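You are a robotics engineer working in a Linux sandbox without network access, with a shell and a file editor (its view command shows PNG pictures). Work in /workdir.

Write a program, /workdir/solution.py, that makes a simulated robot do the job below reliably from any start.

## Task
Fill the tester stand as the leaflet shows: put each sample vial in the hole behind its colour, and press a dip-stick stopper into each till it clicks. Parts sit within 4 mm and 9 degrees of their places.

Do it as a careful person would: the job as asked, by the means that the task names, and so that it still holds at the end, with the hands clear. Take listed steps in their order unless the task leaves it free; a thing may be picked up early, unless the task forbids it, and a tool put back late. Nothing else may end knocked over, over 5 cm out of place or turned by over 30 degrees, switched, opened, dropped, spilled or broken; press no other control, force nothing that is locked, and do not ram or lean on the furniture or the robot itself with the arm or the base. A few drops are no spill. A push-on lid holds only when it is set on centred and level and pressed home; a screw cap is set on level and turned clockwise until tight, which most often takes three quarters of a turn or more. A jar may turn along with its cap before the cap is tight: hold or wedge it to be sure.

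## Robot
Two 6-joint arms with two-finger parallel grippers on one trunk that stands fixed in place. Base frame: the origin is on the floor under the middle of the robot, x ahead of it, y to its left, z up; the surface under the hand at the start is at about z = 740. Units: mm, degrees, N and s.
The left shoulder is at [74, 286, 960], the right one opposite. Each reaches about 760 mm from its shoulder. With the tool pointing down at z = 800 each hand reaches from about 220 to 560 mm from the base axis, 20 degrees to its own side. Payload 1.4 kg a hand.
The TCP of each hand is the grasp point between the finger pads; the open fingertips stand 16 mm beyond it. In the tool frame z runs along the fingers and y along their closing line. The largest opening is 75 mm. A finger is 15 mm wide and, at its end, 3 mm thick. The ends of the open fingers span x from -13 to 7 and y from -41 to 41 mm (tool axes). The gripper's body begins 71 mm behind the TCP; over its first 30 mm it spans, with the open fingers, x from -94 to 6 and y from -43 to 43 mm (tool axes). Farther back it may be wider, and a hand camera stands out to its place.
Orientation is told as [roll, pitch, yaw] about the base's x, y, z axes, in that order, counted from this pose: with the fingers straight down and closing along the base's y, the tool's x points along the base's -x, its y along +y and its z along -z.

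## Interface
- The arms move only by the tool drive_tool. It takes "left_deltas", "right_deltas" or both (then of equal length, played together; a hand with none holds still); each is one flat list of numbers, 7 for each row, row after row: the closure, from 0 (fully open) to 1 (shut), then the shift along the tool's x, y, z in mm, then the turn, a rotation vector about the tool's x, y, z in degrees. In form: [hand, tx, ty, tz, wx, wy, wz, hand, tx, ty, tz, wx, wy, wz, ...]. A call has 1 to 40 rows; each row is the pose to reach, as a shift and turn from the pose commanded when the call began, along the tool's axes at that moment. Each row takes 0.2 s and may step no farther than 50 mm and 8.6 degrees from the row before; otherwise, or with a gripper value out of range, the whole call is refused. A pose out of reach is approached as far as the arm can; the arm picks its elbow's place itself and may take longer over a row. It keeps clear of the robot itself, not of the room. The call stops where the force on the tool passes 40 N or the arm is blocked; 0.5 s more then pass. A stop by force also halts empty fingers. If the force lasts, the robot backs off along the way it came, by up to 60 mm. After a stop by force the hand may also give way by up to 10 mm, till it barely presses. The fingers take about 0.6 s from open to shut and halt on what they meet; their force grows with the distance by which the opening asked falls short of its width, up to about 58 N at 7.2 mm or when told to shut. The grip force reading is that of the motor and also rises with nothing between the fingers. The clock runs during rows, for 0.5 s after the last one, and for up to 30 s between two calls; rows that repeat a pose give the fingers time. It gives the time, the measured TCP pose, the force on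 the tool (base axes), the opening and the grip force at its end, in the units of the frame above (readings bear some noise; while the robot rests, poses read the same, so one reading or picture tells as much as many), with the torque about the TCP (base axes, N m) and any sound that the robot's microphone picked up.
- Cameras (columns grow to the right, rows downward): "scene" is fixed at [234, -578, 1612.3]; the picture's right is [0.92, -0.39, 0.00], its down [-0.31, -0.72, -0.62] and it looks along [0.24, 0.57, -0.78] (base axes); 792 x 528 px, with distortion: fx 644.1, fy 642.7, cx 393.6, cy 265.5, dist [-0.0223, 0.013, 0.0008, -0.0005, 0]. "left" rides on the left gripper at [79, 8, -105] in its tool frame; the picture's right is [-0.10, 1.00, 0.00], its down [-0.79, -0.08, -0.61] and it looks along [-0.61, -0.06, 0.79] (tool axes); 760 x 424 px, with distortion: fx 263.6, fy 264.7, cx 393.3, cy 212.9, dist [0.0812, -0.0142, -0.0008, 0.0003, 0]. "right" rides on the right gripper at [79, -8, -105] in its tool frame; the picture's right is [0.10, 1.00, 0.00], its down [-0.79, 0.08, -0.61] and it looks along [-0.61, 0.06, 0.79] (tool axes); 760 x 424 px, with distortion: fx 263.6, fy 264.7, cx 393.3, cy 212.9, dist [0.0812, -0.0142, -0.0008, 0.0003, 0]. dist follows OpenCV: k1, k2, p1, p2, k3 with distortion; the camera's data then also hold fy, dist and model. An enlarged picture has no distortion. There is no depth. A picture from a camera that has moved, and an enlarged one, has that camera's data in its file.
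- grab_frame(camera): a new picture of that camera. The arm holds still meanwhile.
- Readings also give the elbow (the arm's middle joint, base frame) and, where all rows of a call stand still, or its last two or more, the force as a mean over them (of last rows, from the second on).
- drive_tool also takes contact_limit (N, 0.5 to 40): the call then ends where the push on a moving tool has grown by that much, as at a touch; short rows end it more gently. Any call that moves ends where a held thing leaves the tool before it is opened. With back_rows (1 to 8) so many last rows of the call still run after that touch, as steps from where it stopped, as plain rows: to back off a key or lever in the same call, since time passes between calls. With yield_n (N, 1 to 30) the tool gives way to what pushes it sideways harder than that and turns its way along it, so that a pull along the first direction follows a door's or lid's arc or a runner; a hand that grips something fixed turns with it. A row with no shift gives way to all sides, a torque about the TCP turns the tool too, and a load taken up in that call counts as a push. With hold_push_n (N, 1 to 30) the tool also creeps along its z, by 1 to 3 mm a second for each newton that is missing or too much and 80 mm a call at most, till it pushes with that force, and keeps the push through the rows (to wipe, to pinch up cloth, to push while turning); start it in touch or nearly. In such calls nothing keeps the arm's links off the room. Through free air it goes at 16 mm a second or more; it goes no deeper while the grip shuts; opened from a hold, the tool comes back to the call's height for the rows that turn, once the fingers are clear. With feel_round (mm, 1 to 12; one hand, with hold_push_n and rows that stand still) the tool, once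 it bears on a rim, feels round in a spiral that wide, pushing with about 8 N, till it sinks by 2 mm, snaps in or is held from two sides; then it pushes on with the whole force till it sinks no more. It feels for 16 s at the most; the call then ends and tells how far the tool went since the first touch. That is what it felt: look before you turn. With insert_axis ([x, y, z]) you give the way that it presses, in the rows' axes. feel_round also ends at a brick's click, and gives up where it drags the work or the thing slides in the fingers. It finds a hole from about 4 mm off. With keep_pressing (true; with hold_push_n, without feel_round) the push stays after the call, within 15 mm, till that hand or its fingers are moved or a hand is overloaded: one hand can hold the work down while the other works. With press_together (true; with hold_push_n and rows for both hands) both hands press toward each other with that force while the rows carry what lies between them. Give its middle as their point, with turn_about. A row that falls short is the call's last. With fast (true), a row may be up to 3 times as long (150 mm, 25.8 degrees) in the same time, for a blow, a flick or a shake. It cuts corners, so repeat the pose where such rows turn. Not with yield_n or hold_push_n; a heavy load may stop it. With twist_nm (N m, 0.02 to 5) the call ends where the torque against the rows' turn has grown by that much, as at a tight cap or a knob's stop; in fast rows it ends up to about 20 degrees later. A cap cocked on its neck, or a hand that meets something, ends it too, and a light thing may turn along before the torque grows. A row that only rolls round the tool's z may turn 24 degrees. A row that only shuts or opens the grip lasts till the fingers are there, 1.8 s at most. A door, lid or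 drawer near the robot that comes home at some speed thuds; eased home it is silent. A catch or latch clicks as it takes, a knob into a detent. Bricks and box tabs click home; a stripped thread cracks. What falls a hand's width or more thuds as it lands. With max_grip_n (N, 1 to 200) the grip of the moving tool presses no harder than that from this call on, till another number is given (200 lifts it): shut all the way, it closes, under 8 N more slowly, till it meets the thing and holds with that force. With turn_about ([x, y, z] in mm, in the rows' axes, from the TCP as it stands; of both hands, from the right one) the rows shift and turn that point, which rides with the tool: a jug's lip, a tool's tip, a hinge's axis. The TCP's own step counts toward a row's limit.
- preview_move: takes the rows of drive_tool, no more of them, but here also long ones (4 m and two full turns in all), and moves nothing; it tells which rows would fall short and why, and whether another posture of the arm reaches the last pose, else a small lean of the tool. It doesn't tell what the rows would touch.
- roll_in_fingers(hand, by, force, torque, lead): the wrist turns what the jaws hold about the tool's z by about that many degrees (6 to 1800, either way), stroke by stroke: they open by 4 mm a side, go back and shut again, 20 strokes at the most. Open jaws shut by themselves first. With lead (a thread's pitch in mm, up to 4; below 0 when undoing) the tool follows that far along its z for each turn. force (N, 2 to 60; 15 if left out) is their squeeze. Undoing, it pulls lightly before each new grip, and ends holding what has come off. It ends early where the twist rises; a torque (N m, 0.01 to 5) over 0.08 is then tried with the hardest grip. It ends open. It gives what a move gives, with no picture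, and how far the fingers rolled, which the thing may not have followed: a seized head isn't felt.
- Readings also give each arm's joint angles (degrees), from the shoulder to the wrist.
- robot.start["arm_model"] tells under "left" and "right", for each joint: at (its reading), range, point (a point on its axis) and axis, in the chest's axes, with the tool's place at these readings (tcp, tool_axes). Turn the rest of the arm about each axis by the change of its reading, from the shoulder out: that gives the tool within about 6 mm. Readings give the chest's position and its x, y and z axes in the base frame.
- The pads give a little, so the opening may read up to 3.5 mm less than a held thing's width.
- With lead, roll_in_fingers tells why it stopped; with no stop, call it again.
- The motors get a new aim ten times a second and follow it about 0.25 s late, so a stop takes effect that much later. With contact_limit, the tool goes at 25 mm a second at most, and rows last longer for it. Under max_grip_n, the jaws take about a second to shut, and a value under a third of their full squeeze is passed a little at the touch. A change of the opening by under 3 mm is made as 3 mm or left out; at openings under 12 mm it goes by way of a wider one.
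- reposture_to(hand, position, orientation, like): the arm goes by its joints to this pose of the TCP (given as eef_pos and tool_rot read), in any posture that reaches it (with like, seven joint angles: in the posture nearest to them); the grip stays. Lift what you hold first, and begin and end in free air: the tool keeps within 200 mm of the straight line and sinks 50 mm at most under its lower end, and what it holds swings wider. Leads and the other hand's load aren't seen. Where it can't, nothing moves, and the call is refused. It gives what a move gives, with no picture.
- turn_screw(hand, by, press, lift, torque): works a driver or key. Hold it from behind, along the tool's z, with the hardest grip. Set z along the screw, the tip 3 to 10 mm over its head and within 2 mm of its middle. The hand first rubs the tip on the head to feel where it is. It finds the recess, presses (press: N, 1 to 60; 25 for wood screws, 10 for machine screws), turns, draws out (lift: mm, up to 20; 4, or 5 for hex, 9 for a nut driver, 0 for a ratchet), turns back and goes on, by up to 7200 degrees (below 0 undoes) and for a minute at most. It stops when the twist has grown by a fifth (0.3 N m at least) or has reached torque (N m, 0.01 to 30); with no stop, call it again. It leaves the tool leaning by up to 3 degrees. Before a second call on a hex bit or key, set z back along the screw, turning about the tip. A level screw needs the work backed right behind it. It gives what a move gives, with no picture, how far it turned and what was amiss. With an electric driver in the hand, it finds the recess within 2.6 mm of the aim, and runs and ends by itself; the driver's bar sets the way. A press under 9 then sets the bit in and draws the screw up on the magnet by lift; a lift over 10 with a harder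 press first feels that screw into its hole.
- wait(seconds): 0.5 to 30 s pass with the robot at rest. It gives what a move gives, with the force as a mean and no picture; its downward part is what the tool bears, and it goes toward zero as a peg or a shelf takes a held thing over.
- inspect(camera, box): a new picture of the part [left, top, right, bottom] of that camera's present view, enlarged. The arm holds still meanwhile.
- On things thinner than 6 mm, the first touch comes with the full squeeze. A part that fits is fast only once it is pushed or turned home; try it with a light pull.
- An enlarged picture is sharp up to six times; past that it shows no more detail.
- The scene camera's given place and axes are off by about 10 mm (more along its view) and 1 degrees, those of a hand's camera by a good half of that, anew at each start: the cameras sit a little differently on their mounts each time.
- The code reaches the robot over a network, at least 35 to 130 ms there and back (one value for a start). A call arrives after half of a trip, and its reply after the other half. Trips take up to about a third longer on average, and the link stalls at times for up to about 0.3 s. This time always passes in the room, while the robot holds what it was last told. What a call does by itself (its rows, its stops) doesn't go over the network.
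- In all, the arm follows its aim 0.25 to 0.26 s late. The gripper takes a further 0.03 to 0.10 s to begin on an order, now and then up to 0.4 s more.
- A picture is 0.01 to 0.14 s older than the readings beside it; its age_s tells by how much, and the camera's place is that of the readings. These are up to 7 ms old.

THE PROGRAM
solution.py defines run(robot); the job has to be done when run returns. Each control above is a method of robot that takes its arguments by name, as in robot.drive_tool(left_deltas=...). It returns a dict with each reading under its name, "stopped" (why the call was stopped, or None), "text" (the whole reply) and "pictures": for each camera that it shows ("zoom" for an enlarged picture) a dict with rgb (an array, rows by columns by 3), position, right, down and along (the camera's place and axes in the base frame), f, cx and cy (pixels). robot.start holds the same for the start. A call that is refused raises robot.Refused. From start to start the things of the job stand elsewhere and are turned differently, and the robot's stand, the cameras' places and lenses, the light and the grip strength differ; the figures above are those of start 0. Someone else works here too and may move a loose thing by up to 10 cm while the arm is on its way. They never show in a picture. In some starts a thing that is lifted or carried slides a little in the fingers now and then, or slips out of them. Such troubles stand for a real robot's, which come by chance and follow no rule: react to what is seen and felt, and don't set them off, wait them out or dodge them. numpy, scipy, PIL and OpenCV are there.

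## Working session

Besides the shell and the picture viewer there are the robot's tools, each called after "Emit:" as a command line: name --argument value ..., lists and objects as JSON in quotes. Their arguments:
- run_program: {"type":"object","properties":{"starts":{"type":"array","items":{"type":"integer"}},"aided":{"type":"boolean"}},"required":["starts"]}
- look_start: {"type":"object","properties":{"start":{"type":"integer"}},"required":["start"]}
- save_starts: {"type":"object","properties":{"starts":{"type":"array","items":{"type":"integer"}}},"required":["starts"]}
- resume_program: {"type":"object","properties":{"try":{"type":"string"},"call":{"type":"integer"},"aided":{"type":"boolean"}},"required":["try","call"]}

Start 0 reads:
clock: 0.0
left_eef_pos: [269.3, 55.1, 983.9]
left_tool_rot: [0.0, -0.4, 0.0]
left_force: [-0.3, -0.1, -0.3]
left_torque: [-0.01, 0.0, 0.02]
left_width: 74.9
left_grip_force: 0.1
left_joint angles: [44.1, 17.4, 0.0, 83.5, 78.8, 90.2, 44.2]
left_elbow: [131.0, 231.0, 1212.0]
right_eef_pos: [237.0, -488.2, 961.9]
right_tool_rot: [-0.9, 0.4, -0.1]
right_force: [0.1, -0.2, -0.7]
right_torque: [-0.02, 0.01, 0.01]
right_width: 74.9
right_grip_force: 0.2
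right_joint angles: [-39.9, 3.8, 0.0, 104.8, 71.1, 90.9, -39.9]
right_elbow: [89.0, -324.2, 1223.1]
chest position: [-0.1, -0.0, 959.8]
chest axes: [[1.0, -0.0004, 0.0], [0.0004, 1.0, 0.0], [0.0, 0.0, 1.0]]
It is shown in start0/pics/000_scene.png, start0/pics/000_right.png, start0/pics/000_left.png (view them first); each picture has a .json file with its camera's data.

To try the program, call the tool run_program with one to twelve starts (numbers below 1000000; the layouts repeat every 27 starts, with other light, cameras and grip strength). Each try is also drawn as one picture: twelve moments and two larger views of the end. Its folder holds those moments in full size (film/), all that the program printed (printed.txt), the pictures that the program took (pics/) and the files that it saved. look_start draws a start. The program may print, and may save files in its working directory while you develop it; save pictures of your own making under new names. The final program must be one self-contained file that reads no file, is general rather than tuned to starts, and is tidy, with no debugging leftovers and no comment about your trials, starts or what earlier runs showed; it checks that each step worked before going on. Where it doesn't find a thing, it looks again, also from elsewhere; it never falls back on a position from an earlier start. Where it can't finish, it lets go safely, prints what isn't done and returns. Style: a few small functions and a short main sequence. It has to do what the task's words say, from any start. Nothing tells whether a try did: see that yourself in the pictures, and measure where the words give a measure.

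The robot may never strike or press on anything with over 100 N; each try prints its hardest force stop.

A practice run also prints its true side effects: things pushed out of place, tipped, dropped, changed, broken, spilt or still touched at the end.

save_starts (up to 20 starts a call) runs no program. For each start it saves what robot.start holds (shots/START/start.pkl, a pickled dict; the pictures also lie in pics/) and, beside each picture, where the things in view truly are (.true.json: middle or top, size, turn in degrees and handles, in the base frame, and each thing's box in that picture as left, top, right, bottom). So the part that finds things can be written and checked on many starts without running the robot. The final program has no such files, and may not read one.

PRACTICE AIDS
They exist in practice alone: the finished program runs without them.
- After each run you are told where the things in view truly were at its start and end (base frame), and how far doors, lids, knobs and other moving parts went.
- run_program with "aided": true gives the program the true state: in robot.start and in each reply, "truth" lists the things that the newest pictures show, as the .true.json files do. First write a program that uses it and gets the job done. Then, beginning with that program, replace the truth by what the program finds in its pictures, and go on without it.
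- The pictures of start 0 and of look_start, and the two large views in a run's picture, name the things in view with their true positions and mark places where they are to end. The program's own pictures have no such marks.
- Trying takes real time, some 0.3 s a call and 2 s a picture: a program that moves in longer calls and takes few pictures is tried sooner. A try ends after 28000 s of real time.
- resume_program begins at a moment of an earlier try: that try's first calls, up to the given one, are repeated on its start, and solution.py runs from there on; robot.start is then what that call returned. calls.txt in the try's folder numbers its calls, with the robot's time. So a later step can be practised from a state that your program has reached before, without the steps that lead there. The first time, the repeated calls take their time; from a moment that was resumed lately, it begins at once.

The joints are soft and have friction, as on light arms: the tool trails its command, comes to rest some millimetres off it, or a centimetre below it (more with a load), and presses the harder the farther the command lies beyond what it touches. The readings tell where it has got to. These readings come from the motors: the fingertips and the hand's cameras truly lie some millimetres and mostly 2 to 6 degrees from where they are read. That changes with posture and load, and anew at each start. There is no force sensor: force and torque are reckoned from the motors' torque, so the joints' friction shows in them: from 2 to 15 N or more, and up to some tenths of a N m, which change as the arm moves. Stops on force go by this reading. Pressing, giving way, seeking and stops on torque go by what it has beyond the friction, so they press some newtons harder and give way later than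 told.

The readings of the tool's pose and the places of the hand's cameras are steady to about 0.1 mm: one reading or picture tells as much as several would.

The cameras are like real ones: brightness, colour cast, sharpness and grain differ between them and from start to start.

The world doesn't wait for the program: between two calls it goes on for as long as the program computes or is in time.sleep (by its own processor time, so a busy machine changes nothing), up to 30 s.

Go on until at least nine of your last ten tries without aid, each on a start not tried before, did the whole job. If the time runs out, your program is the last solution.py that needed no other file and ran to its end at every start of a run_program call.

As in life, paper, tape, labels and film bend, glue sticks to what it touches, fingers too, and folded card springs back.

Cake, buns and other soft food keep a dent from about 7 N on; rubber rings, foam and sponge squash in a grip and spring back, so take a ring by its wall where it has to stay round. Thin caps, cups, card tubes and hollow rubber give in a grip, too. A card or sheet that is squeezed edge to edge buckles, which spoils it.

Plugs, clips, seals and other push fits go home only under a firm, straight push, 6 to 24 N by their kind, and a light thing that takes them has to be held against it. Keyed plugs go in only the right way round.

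```bash
cd /workdir; ls -laR . | head -50; cat start0/pics/*.json; nproc; free -g; python3 -c "import cv2, numpy, scipy; print(cv2.__version__, numpy.__version__, scipy.__version__)"
```

```text
.:
total 16
drwxr-xr-x  4 agent agent 4096 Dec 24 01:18 .
drwxr-xr-x 22 root  root  4096 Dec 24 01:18 ..
drwxr-xr-x  2 agent agent 4096 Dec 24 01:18 pics
drwxr-xr-x  3 agent agent 4096 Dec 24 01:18 start0

./pics:
total 8
drwxr-xr-x 2 agent agent 4096 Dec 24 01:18 .
drwxr-xr-x 4 agent agent 4096 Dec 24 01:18 ..

./start0:
total 12
drwxr-xr-x 3 agent agent 4096 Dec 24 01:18 .
drwxr-xr-x 4 agent agent 4096 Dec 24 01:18 ..
drwxr-xr-x 2 agent agent 4096 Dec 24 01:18 pics

./start0/pics:
total 1276
drwxr-xr-x 2 agent agent   4096 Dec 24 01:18 .
drwxr-xr-x 3 agent agent   4096 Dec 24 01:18 ..
-rw-r--r-- 1 agent agent    273 Jan  1  1970 000_left.json
-rw-r--r-- 1 agent agent 350865 Jan  1  1970 000_left.png
-rw-r--r-- 1 agent agent    276 Jan  1  1970 000_right.json
-rw-r--r-- 1 agent agent 407146 Jan  1  1970 000_right.png
-rw-r--r-- 1 agent agent    275 Jan  1  1970 000_scene.json
-rw-r--r-- 1 agent agent 523190 Jan  1  1970 000_scene.png
{"position": [189.3, 63.2, 1087.3], "right": [0.0964, 0.9953, 0.0004], "down": [0.784, -0.0762, 0.6161], "along": [0.6132, -0.0591, -0.7877], "f": 263.6, "cx": 393.3, "cy": 212.9, "fy": 264.7, "dist": [0.0812, -0.0142, -0.0008, 0.0003, 0], "model": "radial", "age_s": 0.04}{"position": [158.8, -494.8, 1067.5], "right": [-0.0971, 0.9952, -0.014], "down": [0.7918, 0.0858, 0.6047], "along": [0.6029, 0.0477, -0.7963], "f": 263.6, "cx": 393.3, "cy": 212.9, "fy": 264.7, "dist": [0.0812, -0.0142, -0.0008, 0.0003, 0], "model": "radial", "age_s": 0.038}{"position": [234.0, -578.0, 1612.3], "right": [0.9209, -0.3898, 0.0], "down": [-0.3059, -0.7228, -0.6197],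 "along": [0.2415, 0.5707, -0.7848], "f": 644.1, "cx": 393.6, "cy": 265.5, "fy": 642.7, "dist": [-0.0223, 0.013, 0.0008, -0.0005, 0], "model": "radial", "age_s": 0.043}2
               total        used        free      shared  buff/cache   available
Mem:               3           0           3           0           0           3
Swap:              0           0           0
4.12.0 2.3.5 1.16.1
```

View /workdir/start0/pics/000_scene.png

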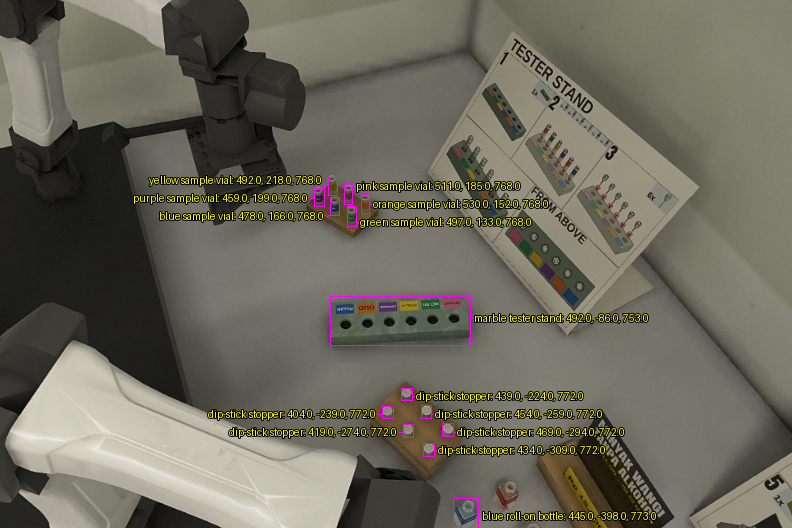

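View /workdir/start0/pics/000_right.png

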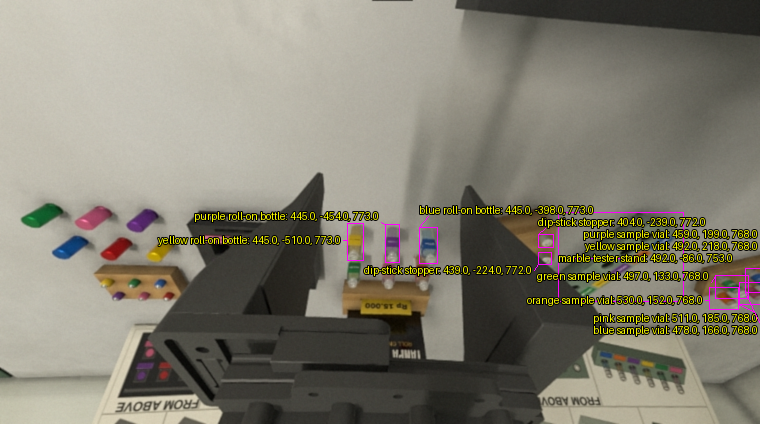

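View /workdir/start0/pics/000_left.png

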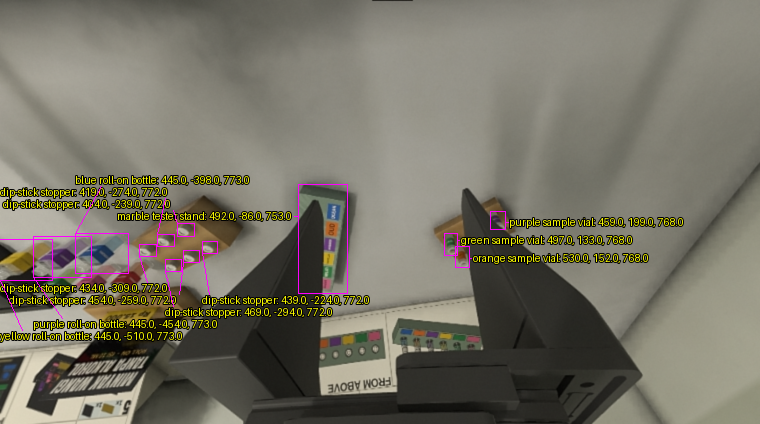

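Emit:
save_starts --starts '[0,1,2,3,4,5,6,7,8,9,10,11,12,13,14,15,16,17,18,19]'

```text
shots/0: start.pkl, pics/000_scene.true.json, pics/000_right.true.json, pics/000_left.true.json
shots/1: start.pkl, pics/000_scene.true.json, pics/000_right.true.json, pics/000_left.true.json
shots/2: start.pkl, pics/000_scene.true.json, pics/000_right.true.json, pics/000_left.true.json
shots/3: start.pkl, pics/000_scene.true.json, pics/000_right.true.json, pics/000_left.true.json
shots/4: start.pkl, pics/000_scene.true.json, pics/000_right.true.json, pics/000_left.true.json
shots/5: start.pkl, pics/000_scene.true.json, pics/000_right.true.json, pics/000_left.true.json
shots/6: start.pkl, pics/000_scene.true.json, pics/000_right.true.json, pics/000_left.true.json
shots/7: start.pkl, pics/000_scene.true.json, pics/000_right.true.json, pics/000_left.true.json
shots/8: start.pkl, pics/000_scene.true.json, pics/000_right.true.json, pics/000_left.true.json
shots/9: start.pkl, pics/000_scene.true.json, pics/000_right.true.json, pics/000_left.true.json
shots/10: start.pkl, pics/000_scene.true.json, pics/000_right.true.json, pics/000_left.true.json
shots/11: start.pkl, pics/000_scene.true.json, pics/000_right.true.json, pics/000_left.true.json
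shots/12: start.pkl, pics/000_scene.true.json, pics/000_right.true.json, pics/000_left.true.json
shots/13: start.pkl, pics/000_scene.true.json, pics/000_right.true.json, pics/000_left.true.json
shots/14: start.pkl, pics/000_scene.true.json, pics/000_right.true.json, pics/000_left.true.json
shots/15: start.pkl, pics/000_scene.true.json, pics/000_right.true.json, pics/000_left.true.json
shots/16: start.pkl, pics/000_scene.true.json, pics/000_right.true.json, pics/000_left.true.json
shots/17: start.pkl, pics/000_scene.true.json, pics/000_right.true.json, pics/000_left.true.json
shots/18: start.pkl, pics/000_scene.true.json, pics/000_right.true.json, pics/000_left.true.json
shots/19: start.pkl, pics/000_scene.true.json, pics/000_right.true.json, pics/000_left.true.json
```

Emit:
save_starts --starts '[20,21,22,23,24,25,26,27,28,29]'

```text
shots/20: start.pkl, pics/000_scene.true.json, pics/000_right.true.json, pics/000_left.true.json
shots/21: start.pkl, pics/000_scene.true.json, pics/000_right.true.json, pics/000_left.true.json
shots/22: start.pkl, pics/000_scene.true.json, pics/000_right.true.json, pics/000_left.true.json
shots/23: start.pkl, pics/000_scene.true.json, pics/000_right.true.json, pics/000_left.true.json
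shots/24: start.pkl, pics/000_scene.true.json, pics/000_right.true.json, pics/000_left.true.json
shots/25: start.pkl, pics/000_scene.true.json, pics/000_right.true.json, pics/000_left.true.json
shots/26: start.pkl, pics/000_scene.true.json, pics/000_right.true.json, pics/000_left.true.json
shots/27: start.pkl, pics/000_scene.true.json, pics/000_right.true.json, pics/000_left.true.json
shots/28: start.pkl, pics/000_scene.true.json, pics/000_right.true.json, pics/000_left.true.json
shots/29: start.pkl, pics/000_scene.true.json, pics/000_right.true.json, pics/000_left.true.json
```

```bash
cd /workdir; ls shots/0/pics; cat shots/0/pics/000_scene.true.json; echo; python3 -c "
import pickle
d=pickle.load(open('shots/0/start.pkl','rb'))
for k,v in d.items():
    if k=='pictures':
        for c,p in v.items(): print(c,{a:(b if a!='rgb' else b.shape) for a,b in p.items()})
    else: print(k,v)
"
```

```text
000_left.json
000_left.png
000_left.true.json
000_right.json
000_right.png
000_right.true.json
000_scene.json
000_scene.png
000_scene.true.json
{"time_s": 0.0, "things": [{"name": "marble tester stand", "centre": [492.0, -86.0, 753.0], "size": [216.0, 64.0, 26.0], "yaw": 161.0, "tilt": 0, "foot_top_z": [740.0, 766.0], "box": [330, 296, 470, 345]}, {"name": "pink sample vial", "centre": [511.0, 185.0, 768.0], "size": [14.0, 14.0, 46.0], "yaw": -60.0, "tilt": 0, "foot_top_z": [745.0, 791.0], "box": [344, 184, 352, 204]}, {"name": "green sample vial", "centre": [497.0, 133.0, 768.0], "size": [14.0, 14.0, 46.0], "yaw": -60.0, "tilt": 0, "foot_top_z": [745.0, 791.0], "box": [347, 206, 356, 226]}, {"name": "yellow sample vial", "centre": [492.0, 218.0, 768.0], "size": [14.0, 14.0, 46.0], "yaw": -60.0, "tilt": 0, "foot_top_z": [745.0, 791.0], "box": [328, 177, 337, 195]}, {"name":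 "purple sample vial", "centre": [459.0, 199.0, 768.0], "size": [14.0, 14.0, 46.0], "yaw": -60.0, "tilt": 0, "foot_top_z": [745.0, 791.0], "box": [314, 188, 324, 206]}, {"name": "orange sample vial", "centre": [530.0, 152.0, 768.0], "size": [14.0, 14.0, 46.0], "yaw": -60.0, "tilt": 0, "foot_top_z": [745.0, 791.0], "box": [361, 194, 369, 213]}, {"name": "blue sample vial", "centre": [478.0, 166.0, 768.0], "size": [14.0, 14.0, 46.0], "yaw": -60.0, "tilt": 0, "foot_top_z": [745.0, 791.0], "box": [330, 197, 339, 215]}, {"name": "dip-stick stopper", "centre": [404.0, -239.0, 772.0], "size": [14.0, 14.0, 49.0], "yaw": -67.0, "tilt": 0, "foot_top_z": [748.0, 797.0], "box": [382, 406, 393, 418]}, {"name": "dip-stick stopper", "centre": [419.0, -274.0, 772.0], "size": [14.0, 14.0, 49.0], "yaw": -67.0, "tilt": 0, "foot_top_z": [748.0, 797.0], "box": [403, 424, 413, 437]}, {"name": "dip-stick stopper", "centre": [434.0, -309.0, 772.0], "size": [14.0, 14.0, 49.0], "yaw": -67.0, "tilt": 0, "foot_top_z": [748.0, 797.0], "box": [423, 443, 434, 456]}, {"name": "dip-stick stopper", "centre": [439.0, -224.0, 772.0], "size": [14.0, 14.0, 49.0], "yaw": -67.0, "tilt": 0, "foot_top_z": [748.0, 797.0], "box": [401, 388, 412, 400]}, {"name": "dip-stick stopper", "centre": [454.0, -259.0, 772.0], "size": [14.0, 14.0, 49.0], "yaw": -67.0, "tilt": 0, "foot_top_z": [748.0, 797.0], "box": [421, 405, 431, 418]}, {"name": "dip-stick stopper", "centre": [469.0, -294.0, 772.0], "size": [14.0, 14.0, 49.0], "yaw": -67.0, "tilt": 0, "foot_top_z": [748.0, 797.0], "box": [442, 423, 453, 436]}, {"name": "purple roll-on bottle", "centre": [445.0, -454.0, 773.0], "size": [20.0, 20.0, 67.0], "yaw": -90.0, "tilt": 0, "foot_top_z": [740.0, 807.0]}, {"name": "yellow roll-on bottle", "centre": [445.0, -510.0, 773.0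], "size": [20.0, 20.0, 67.0], "yaw": -90.0, "tilt": 0, "foot_top_z": [740.0, 807.0]}, {"name": "blue roll-on bottle", "centre": [445.0, -398.0, 773.0], "size": [20.0, 20.0, 67.0], "yaw": -90.0, "tilt": 0, "foot_top_z": [740.0, 807.0], "box": [453, 498, 478, 530]}]}
stopped None
text clock: 0.0
left_eef_pos: [269.3, 55.1, 983.9]
left_tool_rot: [0.0, -0.4, 0.0]
left_force: [-0.3, -0.1, -0.3]
left_torque: [-0.01, 0.0, 0.02]
left_width: 74.9
left_grip_force: 0.1
left_joint angles: [44.1, 17.4, 0.0, 83.5, 78.8, 90.2, 44.2]
left_elbow: [131.0, 231.0, 1212.0]
right_eef_pos: [237.0, -488.2, 961.9]
right_tool_rot: [-0.9, 0.4, -0.1]
right_force: [0.1, -0.2, -0.7]
right_torque: [-0.02, 0.01, 0.01]
right_width: 74.9
right_grip_force: 0.2
right_joint angles: [-39.9, 3.8, 0.0, 104.8, 71.1, 90.9, -39.9]
right_elbow: [89.0, -324.2, 1223.1]
chest position: [-0.1, -0.0, 959.8]
chest axes: [[1.0, -0.0004, 0.0], [0.0004, 1.0, 0.0], [0.0, 0.0, 1.0]]
clock 0.0
left_eef_pos [269.3, 55.1, 983.9]
left_tool_rot [0.0, -0.4, 0.0]
left_force [-0.3, -0.1, -0.3]
left_torque [-0.01, 0.0, 0.02]
left_width 74.9
left_grip_force 0.1
left_joint angles [44.1, 17.4, 0.0, 83.5, 78.8, 90.2, 44.2]
left_elbow [131.0, 231.0, 1212.0]
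right_eef_pos [237.0, -488.2, 961.9]
right_tool_rot [-0.9, 0.4, -0.1]
right_force [0.1, -0.2, -0.7]
right_torque [-0.02, 0.01, 0.01]
right_width 74.9
right_grip_force 0.2
right_joint angles [-39.9, 3.8, 0.0, 104.8, 71.1, 90.9, -39.9]
right_elbow [89.0, -324.2, 1223.1]
chest position [-0.1, -0.0, 959.8]
chest axes [[1.0, -0.0004, 0.0], [0.0004, 1.0, 0.0], [0.0, 0.0, 1.0]]
scene {'position': array([ 234. , -578. , 1612.3]), 'right': array([ 0.9209, -0.3898,  0.    ]), 'down': array([-0.3059, -0.7228, -0.6197]), 'along': array([ 0.2415,  0.5707, -0.7848]), 'f': 644.1, 'cx': 393.6, 'cy': 265.5, 'fy': 642.7, 'dist': array([-0.0223,  0.013 ,  0.0008, -0.0005,  0.    ]), 'model': 'radial', 'age_s': 0.043, 'rgb': (528, 792, 3)}
right {'position': array([ 158.8, -494.8, 1067.5]), 'right': array([-0.0971,  0.9952, -0.014 ]), 'down': array([0.7918, 0.0858, 0.6047]), 'along': array([ 0.6029,  0.0477, -0.7963]), 'f': 263.6, 'cx': 393.3, 'cy': 212.9, 'fy': 264.7, 'dist': array([ 0.0812, -0.0142, -0.0008,  0.0003,  0.    ]), 'model': 'radial', 'age_s': 0.038, 'rgb': (424, 760, 3)}
left {'position': array([ 189.3,   63.2, 1087.3]), 'right': array([9.640e-02, 9.953e-01, 4.000e-04]), 'down': array([ 0.784 , -0.0762,  0.6161]), 'along': array([ 0.6132, -0.0591, -0.7877]), 'f': 263.6, 'cx': 393.3, 'cy': 212.9, 'fy': 264.7, 'dist': array([ 0.0812, -0.0142, -0.0008,  0.0003,  0.    ]), 'model': 'radial', 'age_s': 0.04, 'rgb': (424, 760, 3)}
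arm_model {'left': {'at': [44.14, 17.41, 0.0, 83.48, 78.82, 90.23, 44.2], 'range': [[-148.0, 173.0], [-88.0, 118.0], [0.0, 0.0], [2.0, 175.0], [-88.0, 88.0], [2.0, 178.0], [-118.0, 118.0]], 'point': [[60.0, 300.0, -40.9], [74.3, 286.1, 0.0], [74.3, 286.1, 0.0], [131.0, 231.0, 251.9], [311.8, 55.6, 264.5], [340.5, 27.9, 190.7], [312.3, 55.4, 155.2]], 'axis': [[0.0, 0.0, -1.0], [0.6964, 0.7177, 0.0], [0.0, 0.0, 0.0], [0.6964, 0.7177, 0.0], [0.6964, 0.7177, 0.0], [0.7177, -0.6964, 0.005], [-0.0064, 0.0006, 1.0]], 'slides': [False, False, False, False, False, False, False], 'tcp': [269.2, 55.2, 24.0], 'tool_axes': [[-1.0, -0.0012, -0.0064], [-0.0012, 1.0, -0.0006], [0.0064, -0.0006, -1.0]]}, 'right': {'at': [-39.88, 3.84, 0.0, 104.8, 71.09, 90.9, -39.85], 'range': [[-148.0, 173.0], [-88.0, 118.0], [0.0, 0.0], [2.0, 175.0], [-88.0, 88.0], [2.0, 178.0], [-118.0, 118.0]], 'point': [[60.0, -300.0, -40.9], [75.4, -312.8, 0.0], [75.4, -312.8, 0.0], [88.9, -324.1, 263.4], [281.8, -485.3, 242.0], [312.4, -510.8, 168.2], [281.8, -486.0, 132.7]], 'axis': [[0.0, 0.0, 1.0], [0.6411, 0.7674, 0.0], [0.0, 0.0, 0.0], [0.6411, 0.7674, 0.0], [0.6411, 0.7674, 0.0], [-0.7674, 0.6411, -0.0048], [-0.0064, -0.0152, -0.9999]], 'slides': [False, False, False, False, False, False, False], 'tcp': [237.0, -488.0, 2.0], 'tool_axes': [[-1.0, 0.0005, 0.0064], [0.0004, 0.9999, -0.0152], [-0.0064, -0.0152, -0.9999]]}}
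```

```bash
cd /workdir; mkdir -p tmp; cat > tmp/mont.py <<'E'
import cv2, numpy as np, pickle, json
for g in range(3):
    ims=[]
    for s in range(g*9,g*9+9):
        d=pickle.load(open(f'shots/{s}/start.pkl','rb'))
        im=d['scene']['rgb'][:,:,::-1].copy()
        im=cv2.resize(im,(660,440),interpolation=cv2.INTER_AREA)
        cv2.putText(im,str(s),(10,30),0,1,(0,0,255),2)
        ims.append(im)
    cv2.imwrite(f'tmp/m{g}.png',np.vstack([np.hstack(ims[i*3:i*3+3]) for i in range(3)]))
for s in range(30):
    d=pickle.load(open(f'shots/{s}/start.pkl','rb'))
    th={}
    for c in ('scene','left','right'):
        for t in json.load(open(f'shots/{s}/pics/000_{c}.true.json'))['things']:
            th[(t['name'],tuple(t['centre']))]=t
    st=[t for t in th.values() if 'stand' in t['name']]
    v=[t for t in th.values() if 'vial' in t['name']]
    p=[t for t in th.values() if 'stopper' in t['name']]
    print(s,[(t['name'],t['centre'],t['size'],t['yaw']) for t in st],'V',len(v),np.mean([t['centre'] for t in v],0).round() if v else None,v[0]['size'] if v else None,v[0]['yaw'] if v else None,'S',len(p),np.mean([t['centre'] for t in p],0).round() if p else None, p[0]['size'] if p else None,p[0]['yaw'] if p else None)
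    print('    cam',d['scene']['position'],d['scene']['rgb'].shape,d['scene']['f'],d['left']['rgb'].shape,d['left']['f'],d['left_eef_pos'],d['right_eef_pos'])
E
python3 tmp/mont.py
```

```text
Traceback (most recent call last):
  File "/workdir/tmp/mont.py", line 6, in <module>
    im=d['scene']['rgb'][:,:,::-1].copy()
       ~^^^^^^^^^
KeyError: 'scene'
```

```bash
cd /workdir; sed -i "s/d\['scene'\]/d['pictures']['scene']/g; s/d\['left'\]/d['pictures']['left']/g" tmp/mont.py; python3 tmp/mont.py
```

```text
0 [('marble tester stand', [492.0, -86.0, 753.0], [216.0, 64.0, 26.0], 161.0)] V 6 [494. 176. 768.] [14.0, 14.0, 46.0] -60.0 S 6 [ 436. -266.  772.] [14.0, 14.0, 49.0] -67.0
    cam [ 234.  -578.  1612.3] (528, 792, 3) 644.1 (424, 760, 3) 263.6 [269.3, 55.1, 983.9] [237.0, -488.2, 961.9]
1 [('marble tester stand', [555.0, 32.0, 753.0], [216.0, 64.0, 26.0], -75.0)] V 6 [482. 250. 768.] [14.0, 14.0, 46.0] -76.0 S 6 [ 490. -171.  772.] [14.0, 14.0, 49.0] -86.0
    cam [ 101.1  421.9 1688.2] (528, 792, 3) 494.4 (424, 760, 3) 263.6 [252.5, 474.7, 962.9] [270.0, -452.0, 983.3]
2 [('marble tester stand', [518.0, 64.0, 753.0], [216.0, 64.0, 26.0], -27.0)] V 7 [586. 255. 765.] [14.0, 14.0, 46.0] -99.0 S 6 [ 529. -106.  772.] [14.0, 14.0, 49.0] -107.0
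    cam [  57.5 -463.9 1557.5] (528, 792, 3) 687.4 (424, 760, 3) 263.6 [330.1, 219.6, 963.5] [280.0, -438.0, 962.8]
3 [('marble tester stand', [545.0, -69.0, 753.0], [216.0, 64.0, 26.0], 22.0)] V 7 [515. 103. 765.] [14.0, 14.0, 46.0] -92.0 S 7 [ 569. -228.  771.] [14.0, 14.0, 49.0] -82.0
    cam [ 296.7  -44.8 1646.4] (528, 792, 3) 687.4 (424, 760, 3) 263.6 [265.6, 61.7, 964.3] [322.3, -228.0, 963.8]
4 [('marble tester stand', [567.0, 2.0, 753.0], [216.0, 64.0, 26.0], 143.0)] V 6 [493. 176. 768.] [14.0, 14.0, 46.0] -118.0 S 6 [ 501. -222.  772.] [14.0, 14.0, 49.0] -71.0
    cam [ 152.9 -523.8 1652.1] (528, 792, 3) 491.5 (424, 760, 3) 263.6 [269.6, 455.9, 962.6] [253.8, -471.5, 961.9]
5 [('marble tester stand', [530.0, 18.0, 753.0], [216.0, 64.0, 26.0], 52.0)] V 6 [484. 210. 768.] [14.0, 14.0, 46.0] -85.0 S 6 [ 512. -200.  772.] [14.0, 14.0, 49.0] -77.0
    cam [ -939.7 -1456.7  1761.2] (528, 792, 3) 687.4 (424, 760, 3) 263.6 [262.0, 466.1, 1006.7] [259.8, -461.0, 997.7]
6 [('marble tester stand', [678.0, 77.0, 753.0], [216.0, 64.0, 26.0], -22.0)] V 6 [560. 275. 768.] [14.0, 14.0, 46.0] -96.0 S 6 [ 524. -114.  772.] [14.0, 14.0, 49.0] -110.0
    cam [  29.5 -487.5 1598.9] (528, 792, 3) 687.4 (424, 760, 3) 263.6 [240.8, 488.6, 1000.3] [279.3, -437.3, 962.0]
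7 [('marble tester stand', [472.0, -40.0, 753.0], [216.0, 64.0, 26.0], -60.0)] V 6 [499. 181. 768.] [14.0, 14.0, 46.0] -119.0 S 6 [ 523. -252.  772.] [14.0, 14.0, 49.0] -84.0
    cam [ 337.5 -757.8 1488.6] (528, 792, 3) 687.4 (424, 760, 3) 263.6 [274.8, 444.8, 963.0] [246.8, -483.1, 962.9]
8 [('marble tester stand', [497.0, -20.0, 753.0], [216.0, 64.0, 26.0], 136.0)] V 6 [486. 180. 768.] [14.0, 14.0, 46.0] -111.0 S 7 [ 477. -246.  771.] [14.0, 14.0, 49.0] -114.0
    cam [  96.1 -357.4 1633.6] (528, 792, 3) 687.4 (424, 760, 3) 263.6 [271.8, 450.2, 962.3] [352.9, -177.7, 963.5]
9 [('marble tester stand', [575.0, 102.0, 753.0], [216.0, 64.0, 26.0], -6.0)] V 6 [569. 243. 768.] [14.0, 14.0, 46.0] -66.0 S 6 [ 508. -102.  772.] [14.0, 14.0, 49.0] -80.0
    cam [   7.3  -71.8 2151.3] (528, 792, 3) 687.4 (424, 760, 3) 263.6 [241.3, 491.1, 962.9] [280.2, -435.1, 1001.8]
10 [('marble tester stand', [569.0, 20.0, 753.0], [216.0, 64.0, 26.0], -20.0)] V 7 [435. 212. 765.] [14.0, 14.0, 46.0] -118.0 S 6 [ 528. -167.  772.] [14.0, 14.0, 49.0] -84.0
    cam [ -51.6 -636.6 1941.3] (528, 792, 3) 687.4 (424, 760, 3) 263.6 [344.1, 196.7, 963.8] [266.9, -459.3, 991.3]
11 [('marble tester stand', [500.0, 22.0, 753.0], [216.0, 64.0, 26.0], 53.0)] V 5 [551. 221. 768.] [14.0, 14.0, 46.0] -72.0 S 6 [ 474. -214.  772.] [14.0, 14.0, 49.0] -110.0
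    cam [   7.8  466.3 1620.1] (528, 792, 3) 687.4 (424, 760, 3) 263.6 [259.7, 467.6, 962.5] [266.1, -464.3, 984.4]
12 [('marble tester stand', [571.0, 41.0, 753.0], [216.0, 64.0, 26.0], 26.0)] V 6 [463. 190. 768.] [14.0, 14.0, 46.0] -91.0 S 6 [ 528. -215.  772.] [14.0, 14.0, 49.0] -66.0
    cam [ 283.8 -207.1 1831.6] (528, 792, 3) 601.6 (424, 760, 3) 263.6 [260.6, 462.2, 1007.7] [261.3, -463.6, 962.5]
13 [('marble tester stand', [530.0, -57.0, 753.0], [216.0, 64.0, 26.0], -12.0)] V 6 [572. 110. 768.] [14.0, 14.0, 46.0] -70.0 S 6 [ 484. -244.  772.] [14.0, 14.0, 49.0] -85.0
    cam [ 260.3 -563.9 1691.5] (528, 792, 3) 687.4 (424, 760, 3) 263.6 [282.9, 435.1, 986.7] [237.5, -489.1, 962.2]
14 [('marble tester stand', [496.0, 33.0, 753.0], [216.0, 64.0, 26.0], -150.0)] V 6 [496. 248. 768.] [14.0, 14.0, 46.0] -99.0 S 6 [ 552. -171.  772.] [14.0, 14.0, 49.0] -77.0
    cam [  60.1 -386.7 1692.7] (528, 792, 3) 475.0 (424, 760, 3) 263.6 [251.4, 476.2, 1017.3] [271.6, -453.0, 962.8]
15 [('marble tester stand', [513.0, -53.0, 753.0], [216.0, 64.0, 26.0], 30.0)] V 6 [522. 186. 768.] [14.0, 14.0, 46.0] -85.0 S 6 [ 528. -216.  772.] [14.0, 14.0, 49.0] -112.0
    cam [ 206.9   30.8 1834.6] (528, 792, 3) 606.8 (424, 760, 3) 263.6 [271.1, 450.7, 962.8] [251.1, -475.6, 962.3]
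16 [('marble tester stand', [518.0, -22.0, 753.0], [216.0, 64.0, 26.0], -152.0)] V 7 [490. 178. 765.] [14.0, 14.0, 46.0] -54.0 S 6 [ 490. -186.  772.] [14.0, 14.0, 49.0] -112.0
    cam [ 179.3 -237.3 1738.4] (528, 792, 3) 624.1 (424, 760, 3) 263.6 [353.5, 178.1, 963.6] [254.8, -469.9, 962.4]
17 [('marble tester stand', [440.0, -88.0, 753.0], [216.0, 64.0, 26.0], -145.0)] V 6 [554. 132. 768.] [14.0, 14.0, 46.0] -95.0 S 7 [ 395. -260.  771.] [14.0, 14.0, 49.0] -80.0
    cam [ -228.8 -1229.3  1748.3] (528, 792, 3) 687.4 (424, 760, 3) 263.6 [288.1, 426.6, 1015.7] [293.5, -158.4, 1002.0]
18 [('marble tester stand', [561.0, 58.0, 753.0], [216.0, 64.0, 26.0], -17.0)] V 6 [516. 248. 768.] [14.0, 14.0, 46.0] -68.0 S 6 [ 520. -129.  772.] [14.0, 14.0, 49.0] -97.0
    cam [ 240.9 -649.9 1591.8] (528, 792, 3) 687.4 (424, 760, 3) 263.6 [246.6, 481.9, 988.1] [277.5, -444.6, 961.8]
19 [('marble tester stand', [492.0, -64.0, 753.0], [216.0, 64.0, 26.0], -83.0)] V 6 [490. 142. 768.] [14.0, 14.0, 46.0] -78.0 S 7 [ 455. -254.  771.] [14.0, 14.0, 49.0] -99.0
    cam [ 130.7  241.8 1697. ] (528, 792, 3) 687.4 (424, 760, 3) 263.6 [281.0, 433.0, 992.3] [343.9, -194.5, 962.5]
20 [('marble tester stand', [530.0, 13.0, 753.0], [216.0, 64.0, 26.0], -109.0)] V 7 [381. 143. 765.] [14.0, 14.0, 46.0] -62.0 S 6 [ 555. -195.  772.] [14.0, 14.0, 49.0] -77.0
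    cam [  18.1 -970.4 2208.2] (528, 792, 3) 687.4 (424, 760, 3) 263.6 [308.3, 128.4, 985.9] [254.2, -472.0, 1005.9]
21 [('marble tester stand', [531.0, 71.0, 753.0], [216.0, 64.0, 26.0], 173.0)] V 7 [518. 235. 765.] [14.0, 14.0, 46.0] -90.0 S 6 [ 531. -125.  772.] [14.0, 14.0, 49.0] -128.0
    cam [  -42.2 -1146.5  1129.1] (528, 792, 3) 687.4 (424, 760, 3) 263.6 [362.6, 220.1, 963.9] [278.7, -441.6, 961.5]
22 [('marble tester stand', [432.0, -15.0, 753.0], [216.0, 64.0, 26.0], -124.0)] V 6 [553. 233. 768.] [14.0, 14.0, 46.0] -94.0 S 6 [ 456. -239.  772.] [14.0, 14.0, 49.0] -81.0
    cam [ 189.5  468.8 1699.3] (528, 792, 3) 638.4 (424, 760, 3) 263.6 [265.8, 461.7, 963.1] [257.7, -470.4, 962.5]
23 [('marble tester stand', [469.0, -7.0, 753.0], [216.0, 64.0, 26.0], 136.0)] V 6 [554. 189. 768.] [14.0, 14.0, 46.0] -55.0 S 6 [ 583. -211.  772.] [14.0, 14.0, 49.0] -111.0
    cam [ 104.3  421.  1683.5] (528, 792, 3) 478.6 (424, 760, 3) 263.6 [263.7, 454.8, 1013.7] [255.5, -470.1, 961.9]
24 [('marble tester stand', [610.0, 67.0, 753.0], [216.0, 64.0, 26.0], 16.0)] V 5 [525. 226. 768.] [14.0, 14.0, 46.0] -96.0 S 6 [517. -81. 772.] [14.0, 14.0, 49.0] -72.0
    cam [ -98.1 -640.3 1303.4] (528, 792, 3) 687.4 (424, 760, 3) 263.6 [241.0, 489.5, 963.1] [279.4, -437.9, 961.6]
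25 [('marble tester stand', [511.0, -42.0, 753.0], [216.0, 64.0, 26.0], -80.0)] V 7 [525. 186. 765.] [14.0, 14.0, 46.0] -103.0 S 7 [ 421. -242.  771.] [14.0, 14.0, 49.0] -72.0
    cam [ -72.6 -981.9 1303.6] (528, 792, 3) 687.4 (424, 760, 3) 263.6 [273.3, 446.7, 1002.1] [292.6, -153.7, 1024.5]
26 [('marble tester stand', [514.0, 97.0, 753.0], [216.0, 64.0, 26.0], -147.0)] V 6 [446. 298. 768.] [14.0, 14.0, 46.0] -125.0 S 6 [513. -81. 772.] [14.0, 14.0, 49.0] -59.0
    cam [ 206.1  258.  1832.7] (528, 792, 3) 621.8 (424, 760, 3) 263.6 [226.7, 499.5, 1015.6] [290.8, -423.4, 962.9]
27 [('marble tester stand', [492.0, -86.0, 753.0], [216.0, 64.0, 26.0], 161.0)] V 6 [494. 176. 768.] [14.0, 14.0, 46.0] -60.0 S 7 [ 437. -267.  771.] [14.0, 14.0, 49.0] -67.0
    cam [  43.6 -628.2 1912.3] (528, 792, 3) 687.4 (424, 760, 3) 263.6 [281.4, 433.2, 962.6] [342.5, -197.7, 963.7]
28 [('marble tester stand', [555.0, 32.0, 753.0], [216.0, 64.0, 26.0], -75.0)] V 6 [482. 250. 768.] [14.0, 14.0, 46.0] -76.0 S 6 [ 490. -171.  772.] [14.0, 14.0, 49.0] -86.0
    cam [ 104.2  503.7 1637.6] (528, 792, 3) 687.4 (424, 760, 3) 263.6 [252.3, 472.6, 962.9] [270.5, -452.6, 961.7]
29 [('marble tester stand', [518.0, 64.0, 753.0], [216.0, 64.0, 26.0], -27.0)] V 6 [586. 255. 768.] [14.0, 14.0, 46.0] -99.0 S 6 [ 529. -106.  772.] [14.0, 14.0, 49.0] -106.0
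    cam [  12.4 -406.1 1633.3] (528, 792, 3) 491.8 (424, 760, 3) 263.6 [241.4, 488.7, 962.8] [277.2, -436.3, 962.3]
```

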